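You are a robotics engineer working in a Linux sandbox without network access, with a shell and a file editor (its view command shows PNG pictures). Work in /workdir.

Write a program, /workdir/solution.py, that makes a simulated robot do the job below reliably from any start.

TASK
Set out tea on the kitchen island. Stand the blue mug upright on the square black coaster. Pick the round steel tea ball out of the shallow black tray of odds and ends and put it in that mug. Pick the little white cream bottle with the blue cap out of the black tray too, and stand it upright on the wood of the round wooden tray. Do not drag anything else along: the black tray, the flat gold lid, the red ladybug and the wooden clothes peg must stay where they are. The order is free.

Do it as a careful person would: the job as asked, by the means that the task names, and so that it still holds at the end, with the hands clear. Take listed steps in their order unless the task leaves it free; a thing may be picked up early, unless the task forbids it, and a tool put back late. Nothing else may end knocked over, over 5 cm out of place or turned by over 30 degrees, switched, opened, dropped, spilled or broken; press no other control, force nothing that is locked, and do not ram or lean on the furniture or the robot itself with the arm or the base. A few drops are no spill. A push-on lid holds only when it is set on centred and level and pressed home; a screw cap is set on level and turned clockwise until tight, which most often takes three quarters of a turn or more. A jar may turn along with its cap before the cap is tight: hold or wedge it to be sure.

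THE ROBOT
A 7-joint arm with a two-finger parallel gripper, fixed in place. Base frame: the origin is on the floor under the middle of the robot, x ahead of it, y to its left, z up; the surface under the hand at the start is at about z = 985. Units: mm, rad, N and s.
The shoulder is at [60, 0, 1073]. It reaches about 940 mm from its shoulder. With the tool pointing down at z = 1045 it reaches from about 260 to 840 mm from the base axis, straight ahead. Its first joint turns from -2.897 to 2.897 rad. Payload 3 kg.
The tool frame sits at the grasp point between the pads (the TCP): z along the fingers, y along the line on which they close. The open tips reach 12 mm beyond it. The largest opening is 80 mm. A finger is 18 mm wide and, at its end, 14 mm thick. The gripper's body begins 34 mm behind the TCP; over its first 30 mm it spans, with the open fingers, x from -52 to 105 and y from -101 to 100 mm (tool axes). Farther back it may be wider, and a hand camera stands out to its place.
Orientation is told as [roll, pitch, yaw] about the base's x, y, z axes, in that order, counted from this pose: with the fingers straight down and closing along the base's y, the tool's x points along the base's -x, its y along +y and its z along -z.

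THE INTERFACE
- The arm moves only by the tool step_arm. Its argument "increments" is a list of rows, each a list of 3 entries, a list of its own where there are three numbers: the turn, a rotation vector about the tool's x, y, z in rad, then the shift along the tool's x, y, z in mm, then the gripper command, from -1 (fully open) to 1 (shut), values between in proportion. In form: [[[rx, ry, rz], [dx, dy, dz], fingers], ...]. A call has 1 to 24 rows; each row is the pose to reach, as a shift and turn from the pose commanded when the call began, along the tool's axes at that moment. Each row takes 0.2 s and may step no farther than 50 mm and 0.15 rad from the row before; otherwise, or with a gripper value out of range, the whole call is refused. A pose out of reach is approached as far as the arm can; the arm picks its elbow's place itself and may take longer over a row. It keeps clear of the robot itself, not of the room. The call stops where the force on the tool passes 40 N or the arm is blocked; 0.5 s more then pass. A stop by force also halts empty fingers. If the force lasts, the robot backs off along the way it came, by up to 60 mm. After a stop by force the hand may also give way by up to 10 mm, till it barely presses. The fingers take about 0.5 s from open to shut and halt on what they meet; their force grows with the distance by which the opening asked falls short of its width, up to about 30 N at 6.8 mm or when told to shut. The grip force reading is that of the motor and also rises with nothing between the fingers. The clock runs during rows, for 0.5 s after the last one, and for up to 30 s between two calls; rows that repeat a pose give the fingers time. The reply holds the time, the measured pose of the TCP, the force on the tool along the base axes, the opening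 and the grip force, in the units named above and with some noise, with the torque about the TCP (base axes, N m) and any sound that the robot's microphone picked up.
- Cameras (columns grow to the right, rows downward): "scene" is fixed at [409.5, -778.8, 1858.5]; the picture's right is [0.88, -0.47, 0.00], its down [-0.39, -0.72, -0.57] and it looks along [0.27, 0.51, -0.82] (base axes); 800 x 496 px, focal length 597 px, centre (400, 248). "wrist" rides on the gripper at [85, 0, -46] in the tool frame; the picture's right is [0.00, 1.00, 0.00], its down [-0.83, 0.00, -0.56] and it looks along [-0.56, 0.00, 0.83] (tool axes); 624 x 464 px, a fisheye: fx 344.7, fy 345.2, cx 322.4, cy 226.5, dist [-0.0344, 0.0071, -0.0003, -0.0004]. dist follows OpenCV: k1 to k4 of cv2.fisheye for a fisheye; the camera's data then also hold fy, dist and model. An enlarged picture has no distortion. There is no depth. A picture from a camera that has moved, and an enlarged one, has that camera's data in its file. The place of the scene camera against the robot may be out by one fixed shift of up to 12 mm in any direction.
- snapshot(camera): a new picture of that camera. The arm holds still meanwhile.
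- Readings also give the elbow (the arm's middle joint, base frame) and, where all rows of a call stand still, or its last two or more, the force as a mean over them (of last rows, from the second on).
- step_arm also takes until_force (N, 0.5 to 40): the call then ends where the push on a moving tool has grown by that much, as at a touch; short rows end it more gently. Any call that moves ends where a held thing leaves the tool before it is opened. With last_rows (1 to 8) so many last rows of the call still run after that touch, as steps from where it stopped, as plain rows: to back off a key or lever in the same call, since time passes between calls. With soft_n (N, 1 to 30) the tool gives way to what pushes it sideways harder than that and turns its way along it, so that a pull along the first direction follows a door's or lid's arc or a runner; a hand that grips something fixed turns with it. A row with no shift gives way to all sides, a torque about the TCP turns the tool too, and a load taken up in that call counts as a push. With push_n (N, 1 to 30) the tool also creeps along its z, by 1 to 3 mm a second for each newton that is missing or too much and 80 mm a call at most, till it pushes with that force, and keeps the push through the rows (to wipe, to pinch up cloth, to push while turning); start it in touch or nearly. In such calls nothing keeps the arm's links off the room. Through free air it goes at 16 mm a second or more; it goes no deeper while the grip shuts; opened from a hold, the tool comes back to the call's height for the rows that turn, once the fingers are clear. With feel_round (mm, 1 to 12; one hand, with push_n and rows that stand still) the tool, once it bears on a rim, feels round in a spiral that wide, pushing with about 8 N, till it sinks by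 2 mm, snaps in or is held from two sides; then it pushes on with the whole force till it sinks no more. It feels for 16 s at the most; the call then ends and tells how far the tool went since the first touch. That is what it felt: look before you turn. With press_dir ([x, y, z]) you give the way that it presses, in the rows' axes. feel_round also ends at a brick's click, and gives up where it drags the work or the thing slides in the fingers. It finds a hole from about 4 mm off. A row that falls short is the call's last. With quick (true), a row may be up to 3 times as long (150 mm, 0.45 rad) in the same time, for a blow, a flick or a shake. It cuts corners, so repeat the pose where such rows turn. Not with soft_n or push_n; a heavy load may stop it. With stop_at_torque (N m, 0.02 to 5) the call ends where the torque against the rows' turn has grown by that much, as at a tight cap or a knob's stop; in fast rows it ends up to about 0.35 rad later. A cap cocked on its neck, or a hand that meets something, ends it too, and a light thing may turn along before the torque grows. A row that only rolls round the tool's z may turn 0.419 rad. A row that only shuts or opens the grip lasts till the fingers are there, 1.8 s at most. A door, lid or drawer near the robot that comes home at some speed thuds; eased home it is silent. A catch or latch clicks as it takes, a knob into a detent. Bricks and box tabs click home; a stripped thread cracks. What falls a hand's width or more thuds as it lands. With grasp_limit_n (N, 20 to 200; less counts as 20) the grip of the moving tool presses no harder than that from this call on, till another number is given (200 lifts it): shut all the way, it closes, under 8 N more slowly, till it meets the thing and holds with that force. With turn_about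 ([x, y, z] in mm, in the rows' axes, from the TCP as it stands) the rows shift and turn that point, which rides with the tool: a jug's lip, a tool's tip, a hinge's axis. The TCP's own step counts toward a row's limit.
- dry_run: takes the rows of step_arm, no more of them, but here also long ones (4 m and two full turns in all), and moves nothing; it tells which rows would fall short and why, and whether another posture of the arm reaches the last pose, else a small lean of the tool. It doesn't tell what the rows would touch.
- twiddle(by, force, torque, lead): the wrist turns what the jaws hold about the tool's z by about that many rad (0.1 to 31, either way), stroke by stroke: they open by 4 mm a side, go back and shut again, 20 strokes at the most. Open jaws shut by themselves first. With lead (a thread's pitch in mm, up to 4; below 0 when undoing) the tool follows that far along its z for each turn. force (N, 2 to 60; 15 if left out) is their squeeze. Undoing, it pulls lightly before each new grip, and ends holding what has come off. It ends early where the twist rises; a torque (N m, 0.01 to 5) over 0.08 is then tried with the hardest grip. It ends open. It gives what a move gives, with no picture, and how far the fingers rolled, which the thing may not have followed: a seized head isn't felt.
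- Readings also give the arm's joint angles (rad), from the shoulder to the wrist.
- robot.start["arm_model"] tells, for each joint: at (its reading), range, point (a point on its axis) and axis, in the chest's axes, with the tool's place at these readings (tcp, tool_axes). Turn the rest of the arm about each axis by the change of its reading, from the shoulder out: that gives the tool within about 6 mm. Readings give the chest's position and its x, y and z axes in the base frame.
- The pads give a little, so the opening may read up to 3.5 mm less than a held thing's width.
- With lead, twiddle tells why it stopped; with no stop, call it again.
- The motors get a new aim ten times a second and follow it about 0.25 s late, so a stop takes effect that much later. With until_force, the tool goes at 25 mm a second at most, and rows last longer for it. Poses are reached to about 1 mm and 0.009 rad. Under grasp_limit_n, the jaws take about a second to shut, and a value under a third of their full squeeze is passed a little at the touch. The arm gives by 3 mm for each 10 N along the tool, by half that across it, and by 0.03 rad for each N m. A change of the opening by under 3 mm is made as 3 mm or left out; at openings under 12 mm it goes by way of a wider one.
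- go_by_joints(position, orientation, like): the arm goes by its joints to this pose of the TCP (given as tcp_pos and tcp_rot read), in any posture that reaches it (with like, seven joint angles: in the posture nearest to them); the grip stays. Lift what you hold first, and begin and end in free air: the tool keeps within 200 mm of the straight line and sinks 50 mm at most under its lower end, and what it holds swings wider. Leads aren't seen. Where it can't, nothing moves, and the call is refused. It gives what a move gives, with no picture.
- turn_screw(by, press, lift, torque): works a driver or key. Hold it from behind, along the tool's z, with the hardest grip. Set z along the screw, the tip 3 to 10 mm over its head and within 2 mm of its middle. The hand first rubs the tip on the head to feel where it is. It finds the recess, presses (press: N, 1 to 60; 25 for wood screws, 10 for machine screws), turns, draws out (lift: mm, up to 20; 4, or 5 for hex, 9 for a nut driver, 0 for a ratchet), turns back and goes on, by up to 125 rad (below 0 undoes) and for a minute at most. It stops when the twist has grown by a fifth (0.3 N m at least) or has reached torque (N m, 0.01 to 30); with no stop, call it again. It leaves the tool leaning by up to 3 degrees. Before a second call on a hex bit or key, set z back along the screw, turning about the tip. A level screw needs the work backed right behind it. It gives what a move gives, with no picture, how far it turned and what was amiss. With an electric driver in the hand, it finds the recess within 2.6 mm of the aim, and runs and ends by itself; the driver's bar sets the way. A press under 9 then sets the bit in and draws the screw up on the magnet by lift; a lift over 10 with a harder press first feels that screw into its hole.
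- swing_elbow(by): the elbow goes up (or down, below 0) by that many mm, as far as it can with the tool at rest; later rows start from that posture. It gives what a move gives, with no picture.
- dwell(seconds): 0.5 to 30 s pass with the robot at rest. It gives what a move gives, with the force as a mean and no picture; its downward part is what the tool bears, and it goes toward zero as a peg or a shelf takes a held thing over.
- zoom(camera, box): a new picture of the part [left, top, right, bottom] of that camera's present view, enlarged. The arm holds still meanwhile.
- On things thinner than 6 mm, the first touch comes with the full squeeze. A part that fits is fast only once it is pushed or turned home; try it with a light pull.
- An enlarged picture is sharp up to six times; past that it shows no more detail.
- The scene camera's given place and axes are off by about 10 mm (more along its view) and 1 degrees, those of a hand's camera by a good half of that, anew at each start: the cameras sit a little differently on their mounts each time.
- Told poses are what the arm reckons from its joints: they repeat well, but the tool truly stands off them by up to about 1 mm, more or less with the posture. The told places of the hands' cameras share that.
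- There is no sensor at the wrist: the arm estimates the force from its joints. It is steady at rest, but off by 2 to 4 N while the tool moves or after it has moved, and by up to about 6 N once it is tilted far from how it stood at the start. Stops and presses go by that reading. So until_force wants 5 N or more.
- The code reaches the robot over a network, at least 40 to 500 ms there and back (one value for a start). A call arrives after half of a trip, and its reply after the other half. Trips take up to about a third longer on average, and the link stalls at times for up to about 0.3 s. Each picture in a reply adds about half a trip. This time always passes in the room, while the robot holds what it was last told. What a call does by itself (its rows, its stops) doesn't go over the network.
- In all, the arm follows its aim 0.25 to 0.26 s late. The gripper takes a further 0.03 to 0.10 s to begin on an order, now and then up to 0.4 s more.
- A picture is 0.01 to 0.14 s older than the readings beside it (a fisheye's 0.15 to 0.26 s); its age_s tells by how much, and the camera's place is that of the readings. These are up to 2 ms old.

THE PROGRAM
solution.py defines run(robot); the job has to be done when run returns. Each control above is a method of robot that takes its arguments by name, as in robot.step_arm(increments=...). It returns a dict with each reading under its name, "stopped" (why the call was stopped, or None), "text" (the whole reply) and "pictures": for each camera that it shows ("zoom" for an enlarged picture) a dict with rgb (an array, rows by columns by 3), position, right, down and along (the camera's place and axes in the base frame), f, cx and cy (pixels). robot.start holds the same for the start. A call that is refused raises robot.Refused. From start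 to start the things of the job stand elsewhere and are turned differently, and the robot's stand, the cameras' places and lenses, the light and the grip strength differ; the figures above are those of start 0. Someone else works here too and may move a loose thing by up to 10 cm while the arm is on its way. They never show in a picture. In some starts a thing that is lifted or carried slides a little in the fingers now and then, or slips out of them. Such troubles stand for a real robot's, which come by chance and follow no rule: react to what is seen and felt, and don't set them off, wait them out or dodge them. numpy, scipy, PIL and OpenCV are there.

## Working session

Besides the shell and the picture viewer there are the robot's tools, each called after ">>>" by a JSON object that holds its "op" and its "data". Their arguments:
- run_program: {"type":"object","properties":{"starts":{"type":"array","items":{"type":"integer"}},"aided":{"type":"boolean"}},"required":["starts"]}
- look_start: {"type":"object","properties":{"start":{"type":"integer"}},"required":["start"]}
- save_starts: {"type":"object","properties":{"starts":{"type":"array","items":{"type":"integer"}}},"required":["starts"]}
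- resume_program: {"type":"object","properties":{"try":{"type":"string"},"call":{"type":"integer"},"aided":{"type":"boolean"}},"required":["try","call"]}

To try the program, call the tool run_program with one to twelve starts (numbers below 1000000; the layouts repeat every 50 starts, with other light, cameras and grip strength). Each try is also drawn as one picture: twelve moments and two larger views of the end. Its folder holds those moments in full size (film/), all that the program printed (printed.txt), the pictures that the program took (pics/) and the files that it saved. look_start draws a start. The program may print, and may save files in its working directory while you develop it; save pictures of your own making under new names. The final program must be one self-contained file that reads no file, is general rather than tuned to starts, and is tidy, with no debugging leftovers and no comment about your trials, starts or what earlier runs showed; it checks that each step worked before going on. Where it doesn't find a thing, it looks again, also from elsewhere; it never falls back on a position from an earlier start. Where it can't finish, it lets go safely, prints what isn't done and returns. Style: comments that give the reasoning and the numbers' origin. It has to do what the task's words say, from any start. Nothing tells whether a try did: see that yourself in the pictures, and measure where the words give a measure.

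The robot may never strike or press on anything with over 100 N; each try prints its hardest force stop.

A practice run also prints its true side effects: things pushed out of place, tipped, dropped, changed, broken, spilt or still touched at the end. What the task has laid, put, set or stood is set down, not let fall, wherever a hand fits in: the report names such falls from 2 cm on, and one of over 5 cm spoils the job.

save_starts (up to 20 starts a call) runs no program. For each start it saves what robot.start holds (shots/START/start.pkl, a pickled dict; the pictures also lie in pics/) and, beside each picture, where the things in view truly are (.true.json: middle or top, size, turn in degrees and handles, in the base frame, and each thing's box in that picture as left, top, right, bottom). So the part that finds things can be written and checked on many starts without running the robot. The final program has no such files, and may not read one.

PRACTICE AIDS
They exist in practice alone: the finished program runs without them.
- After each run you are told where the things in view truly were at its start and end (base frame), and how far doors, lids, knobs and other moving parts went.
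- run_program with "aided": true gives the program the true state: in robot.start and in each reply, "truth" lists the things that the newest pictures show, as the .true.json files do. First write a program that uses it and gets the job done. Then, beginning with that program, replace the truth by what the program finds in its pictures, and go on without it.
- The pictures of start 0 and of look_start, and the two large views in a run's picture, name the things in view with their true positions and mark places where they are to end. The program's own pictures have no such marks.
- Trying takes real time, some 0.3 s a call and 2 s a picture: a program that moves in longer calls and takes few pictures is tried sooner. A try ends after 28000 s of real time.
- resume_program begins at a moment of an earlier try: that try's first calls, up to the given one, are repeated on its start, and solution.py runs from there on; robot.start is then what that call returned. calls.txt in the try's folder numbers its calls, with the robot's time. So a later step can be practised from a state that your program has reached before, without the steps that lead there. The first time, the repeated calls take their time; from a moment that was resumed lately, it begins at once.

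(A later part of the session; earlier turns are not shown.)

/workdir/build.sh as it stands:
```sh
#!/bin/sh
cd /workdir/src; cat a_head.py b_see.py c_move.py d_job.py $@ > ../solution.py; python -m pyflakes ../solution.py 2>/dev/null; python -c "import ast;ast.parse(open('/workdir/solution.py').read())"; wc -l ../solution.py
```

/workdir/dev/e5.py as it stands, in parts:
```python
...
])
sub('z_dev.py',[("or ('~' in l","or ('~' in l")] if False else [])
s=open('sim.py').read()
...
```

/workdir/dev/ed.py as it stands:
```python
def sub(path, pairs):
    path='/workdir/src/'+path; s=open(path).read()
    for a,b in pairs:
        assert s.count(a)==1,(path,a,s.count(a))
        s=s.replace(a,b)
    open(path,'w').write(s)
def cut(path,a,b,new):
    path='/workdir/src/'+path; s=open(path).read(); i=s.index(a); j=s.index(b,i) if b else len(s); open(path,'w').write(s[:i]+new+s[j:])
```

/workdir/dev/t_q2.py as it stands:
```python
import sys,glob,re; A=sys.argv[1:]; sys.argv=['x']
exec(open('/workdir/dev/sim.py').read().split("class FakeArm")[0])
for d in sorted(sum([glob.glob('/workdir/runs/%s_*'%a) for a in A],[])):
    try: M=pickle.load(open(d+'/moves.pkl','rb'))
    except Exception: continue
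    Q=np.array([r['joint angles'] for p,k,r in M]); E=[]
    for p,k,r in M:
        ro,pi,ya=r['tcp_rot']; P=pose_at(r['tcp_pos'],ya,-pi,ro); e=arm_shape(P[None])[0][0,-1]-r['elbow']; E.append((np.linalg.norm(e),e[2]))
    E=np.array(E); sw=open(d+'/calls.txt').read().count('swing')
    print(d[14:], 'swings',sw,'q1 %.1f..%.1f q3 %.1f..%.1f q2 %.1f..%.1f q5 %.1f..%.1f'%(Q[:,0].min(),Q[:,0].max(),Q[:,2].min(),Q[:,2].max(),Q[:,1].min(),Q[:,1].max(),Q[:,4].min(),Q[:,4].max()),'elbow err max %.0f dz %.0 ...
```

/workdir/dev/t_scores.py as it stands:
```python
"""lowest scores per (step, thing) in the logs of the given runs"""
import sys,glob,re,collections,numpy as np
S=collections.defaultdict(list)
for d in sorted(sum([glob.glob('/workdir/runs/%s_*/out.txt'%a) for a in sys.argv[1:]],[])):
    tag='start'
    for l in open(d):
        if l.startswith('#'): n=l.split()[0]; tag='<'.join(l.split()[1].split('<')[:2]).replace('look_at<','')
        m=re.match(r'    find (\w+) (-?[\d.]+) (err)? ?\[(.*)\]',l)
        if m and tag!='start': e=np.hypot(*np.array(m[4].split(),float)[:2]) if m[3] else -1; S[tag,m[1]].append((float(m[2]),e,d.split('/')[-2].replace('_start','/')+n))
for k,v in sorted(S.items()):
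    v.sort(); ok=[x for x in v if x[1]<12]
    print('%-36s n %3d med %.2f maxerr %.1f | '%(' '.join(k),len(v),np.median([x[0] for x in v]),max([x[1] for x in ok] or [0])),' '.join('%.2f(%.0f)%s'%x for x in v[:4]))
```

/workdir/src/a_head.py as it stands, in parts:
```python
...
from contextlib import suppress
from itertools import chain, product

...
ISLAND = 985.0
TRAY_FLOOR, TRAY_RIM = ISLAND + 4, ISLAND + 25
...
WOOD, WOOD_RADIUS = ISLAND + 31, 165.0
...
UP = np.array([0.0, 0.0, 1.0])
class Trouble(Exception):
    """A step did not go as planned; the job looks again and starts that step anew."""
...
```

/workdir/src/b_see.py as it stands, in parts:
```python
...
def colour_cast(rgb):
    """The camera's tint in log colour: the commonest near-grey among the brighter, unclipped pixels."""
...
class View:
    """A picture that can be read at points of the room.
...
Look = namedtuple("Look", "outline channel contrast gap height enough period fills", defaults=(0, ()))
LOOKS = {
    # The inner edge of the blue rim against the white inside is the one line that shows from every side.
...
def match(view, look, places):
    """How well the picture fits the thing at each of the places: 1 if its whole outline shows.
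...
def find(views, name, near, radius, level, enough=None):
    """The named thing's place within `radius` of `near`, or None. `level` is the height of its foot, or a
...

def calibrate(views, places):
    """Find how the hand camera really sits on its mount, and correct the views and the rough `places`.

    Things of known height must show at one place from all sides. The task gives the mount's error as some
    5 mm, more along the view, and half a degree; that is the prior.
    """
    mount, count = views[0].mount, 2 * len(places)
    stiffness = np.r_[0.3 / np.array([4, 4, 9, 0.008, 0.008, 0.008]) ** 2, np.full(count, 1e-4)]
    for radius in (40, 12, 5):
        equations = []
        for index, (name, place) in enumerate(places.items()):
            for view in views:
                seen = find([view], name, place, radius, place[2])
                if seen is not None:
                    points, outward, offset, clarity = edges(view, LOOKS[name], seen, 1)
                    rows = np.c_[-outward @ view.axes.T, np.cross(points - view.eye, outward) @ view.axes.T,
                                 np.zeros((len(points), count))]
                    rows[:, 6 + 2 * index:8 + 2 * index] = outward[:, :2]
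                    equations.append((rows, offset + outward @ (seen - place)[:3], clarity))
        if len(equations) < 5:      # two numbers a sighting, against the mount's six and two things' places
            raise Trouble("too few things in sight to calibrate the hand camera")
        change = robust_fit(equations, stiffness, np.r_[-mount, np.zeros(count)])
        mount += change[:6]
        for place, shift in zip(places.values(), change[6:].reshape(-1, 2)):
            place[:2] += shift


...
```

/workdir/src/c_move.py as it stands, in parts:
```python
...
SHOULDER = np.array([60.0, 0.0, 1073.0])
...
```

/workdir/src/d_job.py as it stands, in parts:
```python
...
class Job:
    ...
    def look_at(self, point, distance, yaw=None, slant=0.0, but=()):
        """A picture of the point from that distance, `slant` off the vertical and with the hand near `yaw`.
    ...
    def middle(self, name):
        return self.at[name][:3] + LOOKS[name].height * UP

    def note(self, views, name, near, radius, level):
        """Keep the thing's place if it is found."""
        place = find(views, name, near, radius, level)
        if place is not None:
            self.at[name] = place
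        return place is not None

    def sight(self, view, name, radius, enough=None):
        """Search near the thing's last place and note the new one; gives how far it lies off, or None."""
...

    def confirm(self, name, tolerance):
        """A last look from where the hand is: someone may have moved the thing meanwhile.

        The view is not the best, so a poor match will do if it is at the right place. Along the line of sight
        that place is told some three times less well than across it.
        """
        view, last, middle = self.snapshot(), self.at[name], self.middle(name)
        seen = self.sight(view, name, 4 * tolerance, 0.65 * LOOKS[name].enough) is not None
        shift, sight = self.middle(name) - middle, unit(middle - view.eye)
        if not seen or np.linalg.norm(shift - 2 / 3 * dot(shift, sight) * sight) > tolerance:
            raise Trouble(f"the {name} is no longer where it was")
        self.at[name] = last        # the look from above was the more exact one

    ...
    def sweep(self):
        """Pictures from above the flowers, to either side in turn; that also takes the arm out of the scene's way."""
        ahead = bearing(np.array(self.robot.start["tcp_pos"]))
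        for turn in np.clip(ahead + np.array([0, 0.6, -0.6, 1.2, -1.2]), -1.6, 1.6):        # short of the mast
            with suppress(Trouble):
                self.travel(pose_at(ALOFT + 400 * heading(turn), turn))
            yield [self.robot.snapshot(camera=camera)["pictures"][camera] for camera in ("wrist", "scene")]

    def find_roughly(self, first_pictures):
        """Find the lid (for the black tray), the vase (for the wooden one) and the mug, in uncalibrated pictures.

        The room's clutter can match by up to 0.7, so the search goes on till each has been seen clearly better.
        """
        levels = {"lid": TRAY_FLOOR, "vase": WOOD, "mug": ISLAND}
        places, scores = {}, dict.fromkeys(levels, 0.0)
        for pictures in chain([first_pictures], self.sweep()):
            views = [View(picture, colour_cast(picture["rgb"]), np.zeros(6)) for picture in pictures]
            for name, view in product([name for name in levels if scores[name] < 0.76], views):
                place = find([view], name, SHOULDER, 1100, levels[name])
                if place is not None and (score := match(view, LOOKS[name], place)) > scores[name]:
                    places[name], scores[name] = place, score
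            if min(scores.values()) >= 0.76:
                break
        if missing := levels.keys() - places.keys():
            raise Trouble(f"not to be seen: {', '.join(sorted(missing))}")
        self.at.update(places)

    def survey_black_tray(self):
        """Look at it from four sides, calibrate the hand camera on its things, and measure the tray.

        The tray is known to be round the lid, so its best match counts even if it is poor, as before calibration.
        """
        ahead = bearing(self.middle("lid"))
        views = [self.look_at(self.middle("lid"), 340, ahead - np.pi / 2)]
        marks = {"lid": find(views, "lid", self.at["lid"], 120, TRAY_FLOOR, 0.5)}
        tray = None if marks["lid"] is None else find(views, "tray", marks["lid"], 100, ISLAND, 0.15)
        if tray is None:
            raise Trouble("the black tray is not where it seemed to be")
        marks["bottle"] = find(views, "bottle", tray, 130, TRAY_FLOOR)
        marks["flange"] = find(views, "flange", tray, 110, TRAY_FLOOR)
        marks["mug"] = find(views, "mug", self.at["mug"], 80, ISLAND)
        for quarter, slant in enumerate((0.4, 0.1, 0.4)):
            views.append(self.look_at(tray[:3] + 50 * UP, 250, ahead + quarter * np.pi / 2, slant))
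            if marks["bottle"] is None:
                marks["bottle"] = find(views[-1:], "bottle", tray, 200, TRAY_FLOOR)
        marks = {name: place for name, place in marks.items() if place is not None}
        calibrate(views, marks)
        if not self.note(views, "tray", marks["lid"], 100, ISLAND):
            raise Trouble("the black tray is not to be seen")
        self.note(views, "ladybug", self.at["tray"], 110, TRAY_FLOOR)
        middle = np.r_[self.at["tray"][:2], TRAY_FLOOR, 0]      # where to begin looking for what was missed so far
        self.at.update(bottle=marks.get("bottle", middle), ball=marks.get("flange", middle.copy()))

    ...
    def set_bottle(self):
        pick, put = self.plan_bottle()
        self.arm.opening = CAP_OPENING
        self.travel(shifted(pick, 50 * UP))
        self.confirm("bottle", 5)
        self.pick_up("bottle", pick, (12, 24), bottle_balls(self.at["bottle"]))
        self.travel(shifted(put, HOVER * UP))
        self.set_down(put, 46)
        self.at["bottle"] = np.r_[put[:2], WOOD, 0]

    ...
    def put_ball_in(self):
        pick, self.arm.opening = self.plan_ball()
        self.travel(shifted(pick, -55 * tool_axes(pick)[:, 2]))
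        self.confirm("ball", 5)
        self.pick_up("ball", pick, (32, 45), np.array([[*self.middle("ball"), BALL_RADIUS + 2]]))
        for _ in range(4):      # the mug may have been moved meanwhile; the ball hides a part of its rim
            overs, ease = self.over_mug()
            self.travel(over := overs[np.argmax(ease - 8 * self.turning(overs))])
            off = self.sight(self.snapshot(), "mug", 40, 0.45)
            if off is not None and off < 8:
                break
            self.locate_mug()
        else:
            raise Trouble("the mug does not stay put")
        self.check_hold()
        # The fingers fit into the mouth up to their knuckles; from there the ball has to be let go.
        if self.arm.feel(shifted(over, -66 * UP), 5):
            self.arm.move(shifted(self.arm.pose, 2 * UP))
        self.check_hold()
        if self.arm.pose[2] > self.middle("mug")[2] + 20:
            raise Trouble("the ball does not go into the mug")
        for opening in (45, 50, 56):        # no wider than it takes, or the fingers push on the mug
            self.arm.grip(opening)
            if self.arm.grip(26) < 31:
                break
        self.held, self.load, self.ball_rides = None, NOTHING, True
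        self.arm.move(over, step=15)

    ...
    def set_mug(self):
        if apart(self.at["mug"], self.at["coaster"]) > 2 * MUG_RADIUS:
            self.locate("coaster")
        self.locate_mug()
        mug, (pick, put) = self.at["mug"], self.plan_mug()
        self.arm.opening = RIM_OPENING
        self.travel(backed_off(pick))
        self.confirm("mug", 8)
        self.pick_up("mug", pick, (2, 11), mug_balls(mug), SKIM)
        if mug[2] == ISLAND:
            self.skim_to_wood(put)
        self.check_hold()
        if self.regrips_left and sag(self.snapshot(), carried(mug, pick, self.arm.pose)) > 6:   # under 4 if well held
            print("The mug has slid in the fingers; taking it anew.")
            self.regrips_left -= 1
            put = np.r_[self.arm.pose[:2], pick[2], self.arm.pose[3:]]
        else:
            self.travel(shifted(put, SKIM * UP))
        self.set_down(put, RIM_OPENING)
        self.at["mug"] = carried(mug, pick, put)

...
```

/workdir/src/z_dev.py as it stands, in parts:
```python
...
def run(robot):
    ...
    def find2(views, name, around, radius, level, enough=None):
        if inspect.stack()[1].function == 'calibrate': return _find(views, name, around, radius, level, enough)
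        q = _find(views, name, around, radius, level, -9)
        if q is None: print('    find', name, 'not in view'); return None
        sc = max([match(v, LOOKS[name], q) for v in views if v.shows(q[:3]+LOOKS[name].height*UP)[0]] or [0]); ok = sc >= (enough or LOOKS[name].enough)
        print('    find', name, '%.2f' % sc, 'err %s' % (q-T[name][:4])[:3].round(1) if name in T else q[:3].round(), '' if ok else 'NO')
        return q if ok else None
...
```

View /workdir/dev/m1.png

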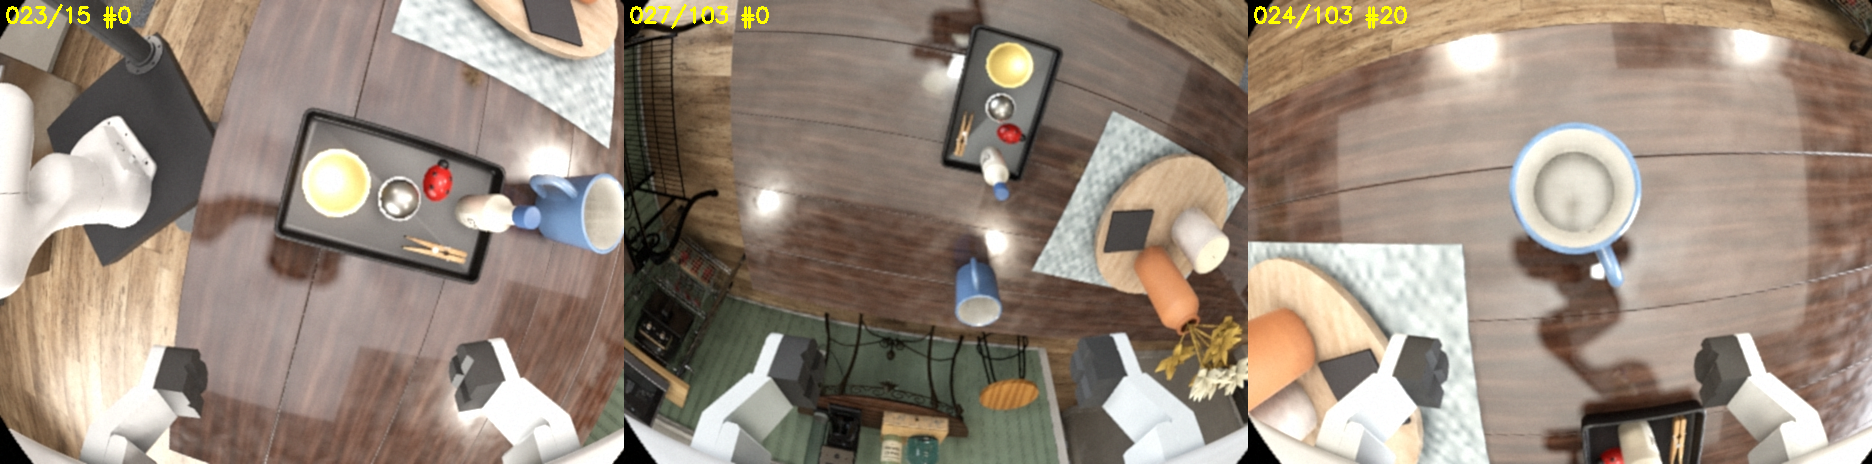

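```bash
cd /workdir/dev; python - <<'E'
from ed import *
sub('b_see.py',[('''def calibrate(views, places):''','''def clearest(views, name, near, radius, level):
    """The match and the place in the one view that shows the thing best, for views that don't agree as yet."""
    places = [(view, find([view], name, near, radius, level)) for view in views]
    sights = [Sight(match(view, LOOKS[name], place), place) for view, place in places if place is not None]
    return max(sights, key=lambda sight: sight.score, default=Sight(0, None))


def calibrate(views, places):'''),
('''LOOKS = {''','''Sight = namedtuple("Sight", "score place")
LOOKS = {''')])
cut('d_job.py','        levels = {"lid": TRAY_FLOOR','    def survey_black_tray','''        levels = {"lid": TRAY_FLOOR, "vase": WOOD, "mug": ISLAND}
        sights, unsure = dict.fromkeys(levels, Sight(0, None)), levels
        for pictures in chain([first_pictures], self.sweep()):
            views = [View(picture, colour_cast(picture["rgb"]), np.zeros(6)) for picture in pictures]
            for name in unsure:
                if (sight := clearest(views, name, SHOULDER, 1100, levels[name])).score > sights[name].score:
                    sights[name] = sight
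            if not (unsure := [name for name in levels if sights[name].score < 0.76]):
                break
        if missing := [name for name in levels if sights[name].place is None]:
            raise Trouble(f"not to be seen: {', '.join(missing)}")
        self.at.update({name: sight.place for name, sight in sights.items()})

''')
cut('d_job.py','        views = [self.look_at(self.middle("lid"), 340','        calibrate(views, marks)','''        views = [self.look_at(self.middle("lid"), 340, ahead - np.pi / 2)]
        lid = find(views, "lid", self.at["lid"], 120, TRAY_FLOOR, 0.5)
        tray = None if lid is None else find(views, "tray", lid, 100, ISLAND, 0.15)
        if tray is None:
            raise Trouble("the black tray is not where it seemed to be")
        for quarter, slant in enumerate((0.4, 0.1, 0.4)):
            views.append(self.look_at(tray[:3] + 50 * UP, 250, ahead + quarter * np.pi / 2, slant))
        marks = {"lid": lid,
                 "bottle": clearest(views, "bottle", tray, 130, TRAY_FLOOR).place,
                 "flange": clearest(views, "flange", tray, 110, TRAY_FLOOR).place,
                 "mug": clearest(views, "mug", self.at["mug"], 80, ISLAND).place}
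        marks = {name: place for name, place in marks.items() if place is not None}
''')
sub('d_job.py',[('self.note(views, "tray", marks["lid"], 100, ISLAND)','self.note(views, "tray", lid, 100, ISLAND)')])
sub('a_head.py',[('import chain, product','import chain')])
sub('z_dev.py',[("if inspect.stack()[1].function == 'calibrate'","if 'calibrate' in [f.function for f in inspect.stack(0)[1:3]] or 'survey_black_tray' in [f.function for f in inspect.stack(0)[2:4]]")])
E
cd ..; ./build.sh z_dev.py
```

```text
1380 ../solution.py
```

>>> {"op": "run_program", "data": {"starts": [157,103,116,156,201,202,205,207,211,213,215,218], "aided": true}}

```text
start 157: the program ran to its end; ended at 228 s after 103 calls; force stops 0; side effects: none; picture: runs/029_start157/film.png
truly, at the start (base frame, mm): mug middle [583.0, -229.0, 1031.0], turned -158.0 degrees; slate coaster middle [596.0, 213.0, 1020.0], turned 16.0 degrees; tea ball middle [450.0, -83.0, 1009.0], turned 0.0 degrees; miniature bottle middle [533.0, -73.0, 1051.0], turned 0.0 degrees; wooden turntable tray middle [581.0, 318.0, 1002.0], turned -4.0 degrees; canning lid middle [388.0, -83.0, 990.0], turned 0.0 degrees; ladybug magnet middle [490.0, -55.0, 998.0], turned 0.0 degrees; clothes peg middle [505.0, -123.0, 994.0], turned 0.0 degrees; black drip tray middle [450.0, -83.0, 997.0], turned 0.0 degrees
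truly, at the end (base frame, mm): mug middle [579.0, 206.0, 1070.0], turned -157.0 degrees; slate coaster middle [596.0, 214.0, 1020.0], turned 16.0 degrees; tea ball middle [601.0, 228.0, 1052.0], turned 12.0 degrees; miniature bottle middle [481.0, 276.0, 1078.0], turned 0.0 degrees; wooden turntable tray middle [581.0, 318.0, 1002.0], turned -4.0 degrees; canning lid middle [388.0, -83.0, 990.0], turned 0.0 degrees; ladybug magnet middle [490.0, -55.0, 998.0], turned 0.0 degrees; clothes peg middle [505.0, -123.0, 994.0], turned 0.0 degrees; black drip tray middle [450.0, -83.0, 997.0], turned 0.0 degrees; dried flower bunch middle [651.0, 308.0, 1182.0], turned -4.0 degrees

start 103: the program ran to its end; ended at 271 s after 99 calls; force stops 0; side effects: none; picture: runs/029_start103/film.png
truly, at the start (base frame, mm): mug middle [420.0, 663.0, 1031.0], turned -115.0 degrees; slate coaster middle [124.0, 719.0, 1020.0], turned 61.0 degrees; tea ball middle [230.0, 407.0, 1009.0], turned 45.0 degrees; miniature bottle middle [282.0, 472.0, 1051.0], turned 45.0 degrees; wooden turntable tray middle [40.0, 783.0, 1002.0], turned 41.0 degrees; canning lid middle [186.0, 363.0, 990.0], turned 45.0 degrees; ladybug magnet middle [238.0, 455.0, 998.0], turned 45.0 degrees; clothes peg middle [297.0, 417.0, 994.0], turned 45.0 degrees; black drip tray middle [230.0, 407.0, 997.0], turned 45.0 degrees
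truly, at the end (base frame, mm): mug middle [117.0, 704.0, 1070.0], turned -113.0 degrees; slate coaster middle [124.0, 720.0, 1020.0], turned 61.0 degrees; tea ball middle [137.0, 729.0, 1052.0], turned 56.0 degrees; miniature bottle middle [-12.0, 683.0, 1078.0], turned 45.0 degrees; wooden turntable tray middle [40.0, 783.0, 1002.0], turned 41.0 degrees; canning lid middle [186.0, 363.0, 990.0], turned 45.0 degrees; ladybug magnet middle [238.0, 455.0, 998.0], turned 45.0 degrees; clothes peg middle [297.0, 417.0, 994.0], turned 45.0 degrees; black drip tray middle [230.0, 407.0, 997.0], turned 45.0 degrees
truly, parts that move: right island drawer slides from 0 (shut) to 360 (open) mm: 0 at the start, 0 to 0 on the way, 0 at the end

start 116: the program ran to its end; ended at 275 s after 115 calls; force stops 0; side effects: none; picture: runs/029_start116/film.png
truly, at the start (base frame, mm): mug middle [144.0, 347.0, 1031.0], turned 108.0 degrees; slate coaster middle [610.0, 220.0, 1020.0], turned -119.0 degrees; tea ball middle [504.0, 532.0, 1009.0], turned -135.0 degrees; miniature bottle middle [453.0, 467.0, 1051.0], turned -135.0 degrees; wooden turntable tray middle [695.0, 156.0, 1002.0], turned -139.0 degrees; canning lid middle [548.0, 576.0, 990.0], turned -135.0 degrees; ladybug magnet middle [496.0, 484.0, 998.0], turned -135.0 degrees; clothes peg middle [437.0, 522.0, 994.0], turned -135.0 degrees; black drip tray middle [504.0, 532.0, 997.0], turned -135.0 degrees; dried flower bunch middle [638.0, 114.0, 1182.0], turned -139.0 degrees; orange vase middle [638.0, 114.0, 1107.0], turned -139.0 degrees; jar candle middle [743.0, 146.0, 1063.0], turned -139.0 degrees
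truly, at the end (base frame, mm): mug middle [615.0, 238.0, 1070.0], turned 79.0 degrees; slate coaster middle [610.0, 219.0, 1020.0], turned -119.0 degrees; tea ball middle [611.0, 219.0, 1050.0], turned -164.0 degrees; miniature bottle middle [736.0, 48.0, 1078.0], turned -135.0 degrees; wooden turntable tray middle [695.0, 156.0, 1002.0], turned -139.0 degrees; canning lid middle [548.0, 576.0, 990.0], turned -135.0 degrees; ladybug magnet middle [496.0, 484.0, 998.0], turned -135.0 degrees; clothes peg middle [437.0, 522.0, 994.0], turned -135.0 degrees; black drip tray middle [504.0, 532.0, 997.0], turned -135.0 degrees; dried flower bunch middle [638.0, 114.0, 1182.0], turned -139.0 degrees; orange vase middle [638.0, 114.0, 1107.0], turned -139.0 degrees

start 156: the program ran to its end; ended at 212 s after 89 calls; force stops 0; side effects: none; picture: runs/029_start156/film.png
truly, at the start (base frame, mm): mug middle [564.0, 371.0, 1031.0], turned 31.0 degrees; slate coaster middle [142.0, 604.0, 1020.0], turned 61.0 degrees; tea ball middle [248.0, 291.0, 1009.0], turned 45.0 degrees; miniature bottle middle [300.0, 356.0, 1051.0], turned 45.0 degrees; wooden turntable tray middle [58.0, 667.0, 1002.0], turned 41.0 degrees; canning lid middle [204.0, 247.0, 990.0], turned 45.0 degrees; ladybug magnet middle [257.0, 339.0, 998.0], turned 45.0 degrees; clothes peg middle [315.0, 301.0, 994.0], turned 45.0 degrees; black drip tray middle [248.0, 291.0, 997.0], turned 45.0 degrees
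truly, at the end (base frame, mm): mug middle [155.0, 618.0, 1070.0], turned 49.0 degrees; slate coaster middle [142.0, 604.0, 1020.0], turned 61.0 degrees; tea ball middle [156.0, 596.0, 1052.0], turned 92.0 degrees; miniature bottle middle [7.0, 567.0, 1078.0], turned 45.0 degrees; wooden turntable tray middle [58.0, 667.0, 1002.0], turned 41.0 degrees; canning lid middle [204.0, 247.0, 990.0], turned 45.0 degrees; ladybug magnet middle [257.0, 339.0, 998.0], turned 45.0 degrees; clothes peg middle [315.0, 301.0, 994.0], turned 45.0 degrees; black drip tray middle [248.0, 291.0, 997.0], turned 45.0 degrees; dried flower bunch middle [114.0, 709.0, 1182.0], turned 41.0 degrees

start 201: the program ran to its end; ended at 242 s after 93 calls; force stops 0; side effects: none; picture: runs/029_start201/film.png
truly, at the start (base frame, mm): mug middle [896.0, 25.0, 1031.0], turned 149.0 degrees; slate coaster middle [646.0, 417.0, 1020.0], turned 16.0 degrees; tea ball middle [500.0, 121.0, 1009.0], turned 0.0 degrees; miniature bottle middle [583.0, 131.0, 1051.0], turned 0.0 degrees; wooden turntable tray middle [631.0, 522.0, 1002.0], turned -4.0 degrees; canning lid middle [438.0, 121.0, 990.0], turned 0.0 degrees; ladybug magnet middle [540.0, 149.0, 998.0], turned 0.0 degrees; clothes peg middle [555.0, 81.0, 994.0], turned 0.0 degrees; black drip tray middle [500.0, 121.0, 997.0], turned 0.0 degrees; dried flower bunch middle [701.0, 512.0, 1182.0], turned -4.0 degrees; jar candle middle [604.0, 564.0, 1063.0], turned -4.0 degrees; orange vase middle [701.0, 512.0, 1107.0], turned -4.0 degrees; woven place mat middle [640.0, 501.0, 986.0], turned -4.0 degrees
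truly, at the end (base frame, mm): mug middle [628.0, 417.0, 1070.0], turned -177.0 degrees; slate coaster middle [646.0, 417.0, 1020.0], turned 16.0 degrees; tea ball middle [634.0, 418.0, 1048.0], turned 69.0 degrees; miniature bottle middle [530.0, 484.0, 1078.0], turned 0.0 degrees; wooden turntable tray middle [631.0, 522.0, 1002.0], turned -4.0 degrees; canning lid middle [438.0, 121.0, 990.0], turned 0.0 degrees; ladybug magnet middle [540.0, 149.0, 998.0], turned 0.0 degrees; clothes peg middle [555.0, 81.0, 994.0], turned 0.0 degrees; black drip tray middle [500.0, 121.0, 997.0], turned 0.0 degrees

start 202: the program ran to its end; ended at 243 s after 102 calls; force stops 0; side effects: none; picture: runs/029_start202/film.png
truly, at the start (base frame, mm): mug middle [343.0, 526.0, 1031.0], turned -154.0 degrees; slate coaster middle [138.0, 599.0, 1020.0], turned 61.0 degrees; tea ball middle [244.0, 286.0, 1009.0], turned 45.0 degrees; miniature bottle middle [296.0, 352.0, 1051.0], turned 45.0 degrees; wooden turntable tray middle [54.0, 663.0, 1002.0], turned 41.0 degrees; canning lid middle [200.0, 242.0, 990.0], turned 45.0 degrees; ladybug magnet middle [253.0, 334.0, 998.0], turned 45.0 degrees; clothes peg middle [311.0, 297.0, 994.0], turned 45.0 degrees; black drip tray middle [244.0, 286.0, 997.0], turned 45.0 degrees
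truly, at the end (base frame, mm): mug middle [124.0, 592.0, 1070.0], turned -153.0 degrees; slate coaster middle [138.0, 599.0, 1020.0], turned 61.0 degrees; tea ball middle [155.0, 594.0, 1052.0], turned 38.0 degrees; miniature bottle middle [3.0, 563.0, 1078.0], turned 45.0 degrees; wooden turntable tray middle [54.0, 663.0, 1002.0], turned 41.0 degrees; canning lid middle [200.0, 242.0, 990.0], turned 45.0 degrees; ladybug magnet middle [253.0, 334.0, 998.0], turned 45.0 degrees; clothes peg middle [311.0, 297.0, 994.0], turned 45.0 degrees; black drip tray middle [244.0, 286.0, 997.0], turned 45.0 degrees; dried flower bunch middle [110.0, 705.0, 1182.0], turned 41.0 degrees
truly, parts that move: right island drawer slides from 0 (shut) to 360 (open) mm: 0 at the start, 0 to 0 on the way, 0 at the end

start 205: the program ran to its end; ended at 386 s after 150 calls; force stops 0; side effects: none; picture: runs/029_start205/film.png
truly, at the start (base frame, mm): mug middle [528.0, 593.0, 1031.0], turned 143.0 degrees; slate coaster middle [120.0, 723.0, 1020.0], turned 61.0 degrees; tea ball middle [226.0, 410.0, 1009.0], turned 45.0 degrees; miniature bottle middle [278.0, 476.0, 1051.0], turned 45.0 degrees; wooden turntable tray middle [36.0, 786.0, 1002.0], turned 41.0 degrees; canning lid middle [182.0, 366.0, 990.0], turned 45.0 degrees; ladybug magnet middle [235.0, 458.0, 998.0], turned 45.0 degrees; clothes peg middle [293.0, 421.0, 994.0], turned 45.0 degrees; black drip tray middle [226.0, 410.0, 997.0], turned 45.0 degrees; jar candle middle [-13.0, 797.0, 1063.0], turned 41.0 degrees; dried flower bunch middle [92.0, 829.0, 1182.0], turned 41.0 degrees; orange vase middle [92.0, 829.0, 1107.0], turned 41.0 degrees; woven place mat middle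 [57.0, 778.0, 986.0], turned 41.0 degrees
truly, at the end (base frame, mm): mug middle [107.0, 737.0, 1070.0], turned 143.0 degrees; slate coaster middle [120.0, 723.0, 1020.0], turned 61.0 degrees; tea ball middle [115.0, 737.0, 1048.0], turned 114.0 degrees; miniature bottle middle [-15.0, 685.0, 1078.0], turned 51.0 degrees; wooden turntable tray middle [36.0, 786.0, 1002.0], turned 41.0 degrees; canning lid middle [182.0, 374.0, 990.0], turned 45.0 degrees; ladybug magnet middle [235.0, 458.0, 998.0], turned 45.0 degrees; clothes peg middle [292.0, 405.0, 994.0], turned 41.0 degrees; black drip tray middle [226.0, 410.0, 997.0], turned 45.0 degrees

start 207: the program ran to its end; ended at 215 s after 94 calls; force stops 0; side effects: none; picture: runs/029_start207/film.png
truly, at the start (base frame, mm): mug middle [583.0, -229.0, 1031.0], turned -158.0 degrees; slate coaster middle [596.0, 213.0, 1020.0], turned 16.0 degrees; tea ball middle [450.0, -83.0, 1009.0], turned 0.0 degrees; miniature bottle middle [533.0, -73.0, 1051.0], turned 0.0 degrees; wooden turntable tray middle [581.0, 318.0, 1002.0], turned -4.0 degrees; canning lid middle [388.0, -83.0, 990.0], turned 0.0 degrees; ladybug magnet middle [490.0, -55.0, 998.0], turned 0.0 degrees; clothes peg middle [505.0, -123.0, 994.0], turned 0.0 degrees; black drip tray middle [450.0, -83.0, 997.0], turned 0.0 degrees; dried flower bunch middle [651.0, 308.0, 1182.0], turned -4.0 degrees; jar candle middle [554.0, 360.0, 1063.0], turned -4.0 degrees; orange vase middle [651.0, 308.0, 1107.0], turned -4.0 degrees; woven place mat middle [590.0, 297.0, 986.0], turned -4.0 degrees
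truly, at the end (base frame, mm): mug middle [579.0, 206.0, 1070.0], turned -157.0 degrees; slate coaster middle [596.0, 214.0, 1020.0], turned 16.0 degrees; tea ball middle [597.0, 216.0, 1050.0], turned -2.0 degrees; miniature bottle middle [481.0, 278.0, 1078.0], turned 0.0 degrees; wooden turntable tray middle [581.0, 318.0, 1002.0], turned -4.0 degrees; canning lid middle [388.0, -83.0, 990.0], turned 0.0 degrees; ladybug magnet middle [490.0, -55.0, 998.0], turned 0.0 degrees; clothes peg middle [505.0, -123.0, 994.0], turned 0.0 degrees; black drip tray middle [450.0, -83.0, 997.0], turned 0.0 degrees; dried flower bunch middle [651.0, 308.0, 1182.0], turned -4.0 degrees

start 211: the program ran to its end; ended at 242 s after 98 calls; force stops 0; side effects: none; picture: runs/029_start211/film.png
truly, at the start (base frame, mm): mug middle [774.0, -54.0, 1031.0], turned -33.0 degrees; slate coaster middle [596.0, 462.0, 1020.0], turned 16.0 degrees; tea ball middle [450.0, 166.0, 1009.0], turned 0.0 degrees; miniature bottle middle [533.0, 176.0, 1051.0], turned 0.0 degrees; wooden turntable tray middle [581.0, 567.0, 1002.0], turned -4.0 degrees; canning lid middle [388.0, 166.0, 990.0], turned 0.0 degrees; ladybug magnet middle [490.0, 194.0, 998.0], turned 0.0 degrees; clothes peg middle [505.0, 126.0, 994.0], turned 0.0 degrees; black drip tray middle [450.0, 166.0, 997.0], turned 0.0 degrees
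truly, at the end (base frame, mm): mug middle [615.0, 461.0, 1070.0], turned -3.0 degrees; slate coaster middle [596.0, 462.0, 1020.0], turned 16.0 degrees; tea ball middle [596.0, 463.0, 1050.0], turned 31.0 degrees; miniature bottle middle [481.0, 528.0, 1078.0], turned 0.0 degrees; wooden turntable tray middle [581.0, 567.0, 1002.0], turned -4.0 degrees; canning lid middle [388.0, 166.0, 990.0], turned 0.0 degrees; ladybug magnet middle [490.0, 194.0, 998.0], turned 0.0 degrees; clothes peg middle [505.0, 126.0, 994.0], turned 0.0 degrees; black drip tray middle [450.0, 166.0, 997.0], turned 0.0 degrees; dried flower bunch middle [651.0, 557.0, 1182.0], turned -4.0 degrees
truly, parts that move: right island drawer slides from 0 (shut) to 360 (open) mm: 0 at the start, 0 to 0 on the way, 0 at the end

start 213: the program ran to its end; ended at 225 s after 92 calls; force stops 0; side effects: none; picture: runs/029_start213/film.png
truly, at the start (base frame, mm): mug middle [731.0, 332.0, 1031.0], turned -65.0 degrees; slate coaster middle [408.0, 577.0, 1020.0], turned 61.0 degrees; tea ball middle [514.0, 264.0, 1009.0], turned 45.0 degrees; miniature bottle middle [566.0, 329.0, 1051.0], turned 45.0 degrees; wooden turntable tray middle [324.0, 640.0, 1002.0], turned 41.0 degrees; canning lid middle [470.0, 220.0, 990.0], turned 45.0 degrees; ladybug magnet middle [523.0, 312.0, 998.0], turned 45.0 degrees; clothes peg middle [581.0, 274.0, 994.0], turned 45.0 degrees; black drip tray middle [514.0, 264.0, 997.0], turned 45.0 degrees
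truly, at the end (base frame, mm): mug middle [415.0, 562.0, 1070.0], turned -68.0 degrees; slate coaster middle [408.0, 577.0, 1020.0], turned 61.0 degrees; tea ball middle [422.0, 586.0, 1052.0], turned 49.0 degrees; miniature bottle middle [274.0, 540.0, 1078.0], turned 46.0 degrees; wooden turntable tray middle [324.0, 640.0, 1002.0], turned 41.0 degrees; canning lid middle [470.0, 220.0, 990.0], turned 45.0 degrees; ladybug magnet middle [523.0, 312.0, 998.0], turned 45.0 degrees; clothes peg middle [581.0, 274.0, 994.0], turned 45.0 degrees; black drip tray middle [514.0, 264.0, 997.0], turned 45.0 degrees

start 215: the program ran to its end; ended at 236 s after 111 calls; force stops 0; side effects: none; picture: runs/029_start215/film.png
truly, at the start (base frame, mm): mug middle [416.0, 563.0, 1031.0], turned -147.0 degrees; slate coaster middle [209.0, 705.0, 1020.0], turned 61.0 degrees; tea ball middle [315.0, 392.0, 1009.0], turned 45.0 degrees; miniature bottle middle [367.0, 457.0, 1051.0], turned 45.0 degrees; wooden turntable tray middle [125.0, 768.0, 1002.0], turned 41.0 degrees; canning lid middle [272.0, 348.0, 990.0], turned 45.0 degrees; ladybug magnet middle [324.0, 440.0, 998.0], turned 45.0 degrees; clothes peg middle [383.0, 402.0, 994.0], turned 45.0 degrees; black drip tray middle [315.0, 392.0, 997.0], turned 45.0 degrees
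truly, at the end (base frame, mm): mug middle [192.0, 692.0, 1070.0], turned -143.0 degrees; slate coaster middle [209.0, 705.0, 1020.0], turned 61.0 degrees; tea ball middle [206.0, 703.0, 1050.0], turned 49.0 degrees; miniature bottle middle [74.0, 667.0, 1078.0], turned 45.0 degrees; wooden turntable tray middle [125.0, 768.0, 1002.0], turned 41.0 degrees; canning lid middle [272.0, 348.0, 990.0], turned 45.0 degrees; ladybug magnet middle [324.0, 440.0, 998.0], turned 45.0 degrees; clothes peg middle [383.0, 402.0, 994.0], turned 45.0 degrees; black drip tray middle [315.0, 392.0, 997.0], turned 45.0 degrees
truly, parts that move: left island drawer slides from 0 (shut) to 360 (open) mm: 0 at the start, 0 to 0 on the way, 0 at the end

start 218: the program ran to its end; ended at 244 s after 95 calls; force stops 0; side effects: none; picture: runs/029_start218/film.png
truly, at the start (base frame, mm): mug middle [938.0, -35.0, 1031.0], turned -172.0 degrees; slate coaster middle [685.0, 276.0, 1020.0], turned 16.0 degrees; tea ball middle [539.0, -20.0, 1009.0], turned 0.0 degrees; miniature bottle middle [622.0, -10.0, 1051.0], turned 0.0 degrees; wooden turntable tray middle [670.0, 381.0, 1002.0], turned -4.0 degrees; canning lid middle [477.0, -20.0, 990.0], turned 0.0 degrees; ladybug magnet middle [579.0, 8.0, 998.0], turned 0.0 degrees; clothes peg middle [594.0, -60.0, 994.0], turned 0.0 degrees; black drip tray middle [539.0, -20.0, 997.0], turned 0.0 degrees
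truly, at the end (base frame, mm): mug middle [674.0, 266.0, 1070.0], turned -137.0 degrees; slate coaster middle [685.0, 276.0, 1020.0], turned 16.0 degrees; tea ball middle [685.0, 277.0, 1048.0], turned -1.0 degrees; miniature bottle middle [550.0, 381.0, 1078.0], turned 0.0 degrees; wooden turntable tray middle [671.0, 381.0, 1002.0], turned -4.0 degrees; canning lid middle [477.0, -20.0, 990.0], turned 0.0 degrees; ladybug magnet middle [579.0, 8.0, 998.0], turned 0.0 degrees; clothes peg middle [594.0, -60.0, 994.0], turned 0.0 degrees; black drip tray middle [539.0, -20.0, 997.0], turned 0.0 degrees; dried flower bunch middle [740.0, 371.0, 1182.0], turned -4.0 degrees
```

```bash
cd /workdir; python dev/summ.py 029; python dev/t_scores.py 029 | cut -c1-150; python dev/t_q2.py 029 | cut -c1-100; grep -c UNTW runs/029_*/out.txt | tr '\n' ' '
```

```text
029_start103 pics 33 mug 2.0 tilt 0 z 1024 | ball 14 z 8 | bottle r 113 z 1016 tilt 0 | vase 1 candle 1 ['Tea is set out.']
029_start116 pics 39 mug 1.3 tilt 0 z 1024 | ball 0 z 6 | bottle r 116 z 1016 tilt 0 | vase 1 candle 2 ['Tea is set out.']
029_start156 pics 31 mug 0.7 tilt 0 z 1024 | ball 16 z 8 | bottle r 112 z 1016 tilt 0 | vase 3 candle 1 ['Tea is set out.']
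029_start157 pics 34 mug 1.0 tilt 0 z 1024 | ball 15 z 8 | bottle r 108 z 1016 tilt 0 | vase 2 candle 2 ['Tea is set out.']
       Trouble: the ball is no longer where it was <#15 confirm<put_ball_in<achieve [ 450.  
029_start201 pics 31 mug 1.8 tilt 0 z 1024 | ball 13 z 4 | bottle r 108 z 1016 tilt 0 | vase 0 candle 0 ['Tea is set out.']
029_start202 pics 35 mug 3.8 tilt 0 z 1024 | ball 15 z 8 | bottle r 112 z 1016 tilt 0 | vase 2 candle 0 ['Tea is set out.']
029_start205 pics 45 mug 3.4 tilt 0 z 1024 | ball 14 z 4 | bottle r 113 z 1016 tilt 0 | vase 2 candle 1 ['Tea is set out.']
       Trouble:  row 5: the held thing left the tool <#9 confirm<set_bottle<achieve [ 280.  47
       Trouble: the ball is no longer where it was <#17 confirm<put_ball_in<achieve [ 228.  
       Trouble:  row 5: the held thing left the tool <#21 confirm<put_ball_in<achieve [ 204.  
       Trouble:  row 6: the held thing left the tool <REL #25 ball lifted lean -0 w 34.6 [0. 1
       REL #38 mug hover lean 20 w 5.9 [ 2. -3.  5.] tilt 3
029_start207 pics 31 mug 1.0 tilt 0 z 1024 | ball 2 z 6 | bottle r 108 z 1016 tilt 0 | vase 1 candle 2 ['Tea is set out.']
029_start211 pics 33 mug 0.5 tilt 0 z 1024 | ball 1 z 6 | bottle r 107 z 1016 tilt 0 | vase 0 candle 1 ['Tea is set out.']
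029_start213 pics 31 mug 3.1 tilt 0 z 1024 | ball 15 z 8 | bottle r 112 z 1016 tilt 0 | vase 1 candle 0 ['Tea is set out.']
       REL #22 mug lifted lean 20 w 5.7 [ 3. -1.  5.] tilt 3
029_start215 pics 40 mug 1.9 tilt 0 z 1024 | ball 2 z 6 | bottle r 113 z 1016 tilt 0 | vase 2 candle 2 ['Tea is set out.']
029_start218 pics 31 mug 4.6 tilt 0 z 1024 | ball 4 z 4 | bottle r 121 z 1016 tilt 0 | vase 1 candle 1 ['Tea is set out.']
confirm<put_ball_in ball             n  16 med 0.47 maxerr 6.8 |  0.04(39)029/205#17 0.37(3)029/218#15 0.42(6)029/157#18 0.43(3)029/201#15
confirm<set_bottle bottle            n  13 med 1.00 maxerr 10.1 |  0.85(1)029/215#18 0.91(10)029/116#17 1.00(0)029/211#11 1.00(0)029/218#9
confirm<set_mug mug                  n  12 med 1.00 maxerr 2.7 |  0.88(3)029/116#29 0.94(2)029/207#21 0.95(1)029/213#21 0.98(1)029/157#24
find_roughly<survey mug              n   2 med 0.73 maxerr 8.2 |  0.69(8)029/103#1 0.77(5)029/103#1
find_roughly<survey vase             n  24 med 0.51 maxerr 11.3 |  0.28(1249)029/116#7 0.32(-1)029/215#3 0.32(39)029/116#3 0.38(-1)029/211#1
locate ball                          n  18 med 0.95 maxerr 2.6 |  0.60(3)029/205#27 0.70(1)029/205#28 0.82(1)029/116#22 0.90(2)029/218#14
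locate bottle                        n  37 med 1.00 maxerr 2.2 |  1.00(0)029/207#27 1.00(0)029/202#16 1.00(0)029/116#35 1.00(0)029/157#8
locate coaster                       n  12 med 1.00 maxerr 2.1 |  0.97(1)029/205#33 0.99(1)029/211#21 0.99(2)029/218#19 0.99(2)029/201#19
locate mug                           n  89 med 1.00 maxerr 3.0 |  0.94(1)029/116#36 0.96(1)029/116#37 0.99(1)029/202#22 1.00(0)029/218#29
mug_is_set coaster                   n  24 med 0.67 maxerr 2.3 |  0.52(1)029/202#34 0.54(2)029/116#38 0.55(1)029/215#35 0.55(2)029/218#26
put_ball_in<achieve mug              n  12 med 0.84 maxerr 2.6 |  0.66(3)029/218#17 0.76(1)029/205#31 0.78(2)029/215#26 0.79(0)029/211#19
survey_black_tray lid                n  12 med 0.98 maxerr 9.3 |  0.71(6)029/201#0 0.92(4)029/205#0 0.94(4)029/202#4 0.94(9)029/156#0
survey_black_tray tray               n  12 med 0.79 maxerr 8.3 |  0.32(6)029/157#0 0.66(6)029/201#0 0.71(8)029/218#0 0.72(7)029/215#8
survey_wooden_tray candle            n  36 med 1.00 maxerr 9.7 |  0.65(10)029/116#12 0.66(6)029/207#4 0.75(3)029/213#4 0.76(1)029/205#4
survey_wooden_tray coaster           n  36 med 0.97 maxerr 2.4 |  0.44(1)029/116#12 0.59(2)029/211#6 0.64(2)029/201#5 0.65(1)029/211#7
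survey_wooden_tray vase              n  36 med 0.97 maxerr 4.6 |  0.87(1)029/218#4 0.88(0)029/116#12 0.89(1)029/116#14 0.89(1)029/116#13
survey_wooden_tray wood              n  36 med 0.77 maxerr 3.1 |  0.51(2)029/211#6 0.53(3)029/215#12 0.54(2)029/211#7 0.55(2)029/103#7
029_start103 swings 0 q1 0.5..1.9 q3 -0.3..1.0 q2 -0.6..0.7 q5 -0.9..0.6 elbow err max 53 dz 11
029_start116 swings 0 q1 -1.0..1.2 q3 -1.0..2.4 q2 -0.9..0.7 q5 -0.8..1.3 elbow err max 212 dz 59
029_start156 swings 0 q1 0.3..1.8 q3 -0.6..0.3 q2 -0.8..0.5 q5 -0.6..0.6 elbow err max 105 dz 12
029_start157 swings 0 q1 -0.5..1.1 q3 -0.9..0.8 q2 -0.7..0.5 q5 -0.9..0.7 elbow err max 175 dz 44
029_start201 swings 0 q1 -0.1..1.4 q3 -0.7..0.6 q2 -0.6..0.8 q5 -0.6..0.7 elbow err max 91 dz 12
029_start202 swings 0 q1 0.5..1.8 q3 -0.6..0.9 q2 -1.0..0.5 q5 -0.8..0.7 elbow err max 131 dz 19
029_start205 swings 0 q1 -0.1..2.1 q3 -0.7..1.2 q2 -0.7..0.7 q5 -0.8..0.9 elbow err max 154 dz 33
029_start207 swings 0 q1 -0.7..1.1 q3 -0.8..1.0 q2 -0.7..0.5 q5 -0.7..0.6 elbow err max 127 dz 21
029_start211 swings 0 q1 -0.5..1.2 q3 -0.8..1.0 q2 -0.7..0.6 q5 -0.9..0.6 elbow err max 107 dz 17
029_start213 swings 0 q1 0.1..0.9 q3 0.0..0.7 q2 -0.4..0.7 q5 -0.7..0.5 elbow err max 46 dz 4
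029_start215 swings 0 q1 0.1..2.1 q3 -0.8..0.9 q2 -0.6..0.5 q5 -0.8..0.5 elbow err max 133 dz 25
029_start218 swings 0 q1 -0.7..0.6 q3 -0.3..1.0 q2 -0.7..0.9 q5 -0.7..0.9 elbow err max 82 dz 14
runs/029_start103/out.txt:1 runs/029_start116/out.txt:4 runs/029_start156/out.txt:0 runs/029_start157/out.txt:2 runs/029_start201/out.txt:0 runs/029_start202/out.txt:1 runs/029_start205/out.txt:2 runs/029_start207/out.txt:2 runs/029_start211/out.txt:1 runs/029_start213/out.txt:0 runs/029_start215/out.txt:2 runs/029_start218/out.txt:1 
```

```bash
cd /workdir/dev; python - <<'E'
from ed import *
sub('d_job.py',[('def confirm(self, name, tolerance):','def confirm(self, name):'),
('self.sight(view, name, 4 * tolerance, 0.65','self.sight(view, name, 30, 0.65'),
('* sight) > tolerance:','* sight) > 8:     # what the fingers can spare'),
('self.confirm("bottle", 5)','self.confirm("bottle")'),('self.confirm("ball", 5)','self.confirm("ball")'),('self.confirm("mug", 8)','self.confirm("mug")')])
E
cat t_loss.py; python t_loss.py | cut -c1-170
```

```text
import pickle,glob,numpy as np
from scipy.spatial.transform import Rotation
for d in sorted(glob.glob('/workdir/runs/01[5-9]*')+glob.glob('/workdir/runs/0[2-9]*')):
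    try: M=pickle.load(open(d+'/moves.pkl','rb'))
    except Exception: continue
    for i,(p,k,r) in enumerate(M):
        if r['stopped'] and 'left the' in r['stopped']:
            g=max(j for j in range(i) if not np.any([x[1] for x in M[j][1]['increments']]))
            G=M[g][2]; dv=np.array(r['tcp_pos'])-G['tcp_pos']
            print(d[-11:],'w %.0f'%G['gripper_width'],'up %.0f along %.0f'%(dv[2],np.hypot(*dv[:2])),r['stopped'][11:17],'of',len(k['increments']),'moves since grip',i-g,[l for l in r['text'].split('\n') if 'sound' in l.lower() or 'thud' in l][:1])
015_start15 w 6 up 64 along 258 row 11 of 12 moves since grip 2 []
015_start16 w 18 up 40 along 1 row 5: of 5 moves since grip 1 []
015_start16 w 6 up 74 along 193 row 20 of 24 moves since grip 2 []
015_start16 w 6 up 81 along 66 row 5: of 24 moves since grip 2 []
/015_start9 w 18 up 40 along 0 row 5: of 5 moves since grip 1 []
018_start16 w 6 up 40 along 1 row 5: of 5 moves since grip 1 []
/018_start3 w 17 up 41 along 0 row 5: of 5 moves since grip 1 []
019_start51 w 40 up 55 along 89 row 8: of 24 moves since grip 2 []
019_start60 w 40 up 50 along 31 row 6: of 24 moves since grip 2 []
019_start60 w 6 up 72 along 179 row 8: of 12 moves since grip 2 []
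24_start105 w 18 up 43 along 1 row 5: of 5 moves since grip 1 []
24_start114 w 40 up 107 along 426 row 13 of 14 moves since grip 2 ['heard: thud']
27_start156 w 18 up 42 along 1 row 5: of 5 moves since grip 1 []
27_start156 w 40 up 41 along 0 row 5: of 5 moves since grip 1 []
28_start156 w 18 up 42 along 1 row 5: of 5 moves since grip 1 []
28_start156 w 39 up 43 along 1 row 5: of 5 moves since grip 1 []
29_start205 w 18 up 42 along 0 row 5: of 5 moves since grip 1 []
29_start205 w 37 up 38 along 1 row 5: of 5 moves since grip 1 []
29_start205 w 35 up 74 along 164 row 6: of 12 moves since grip 2 []
```

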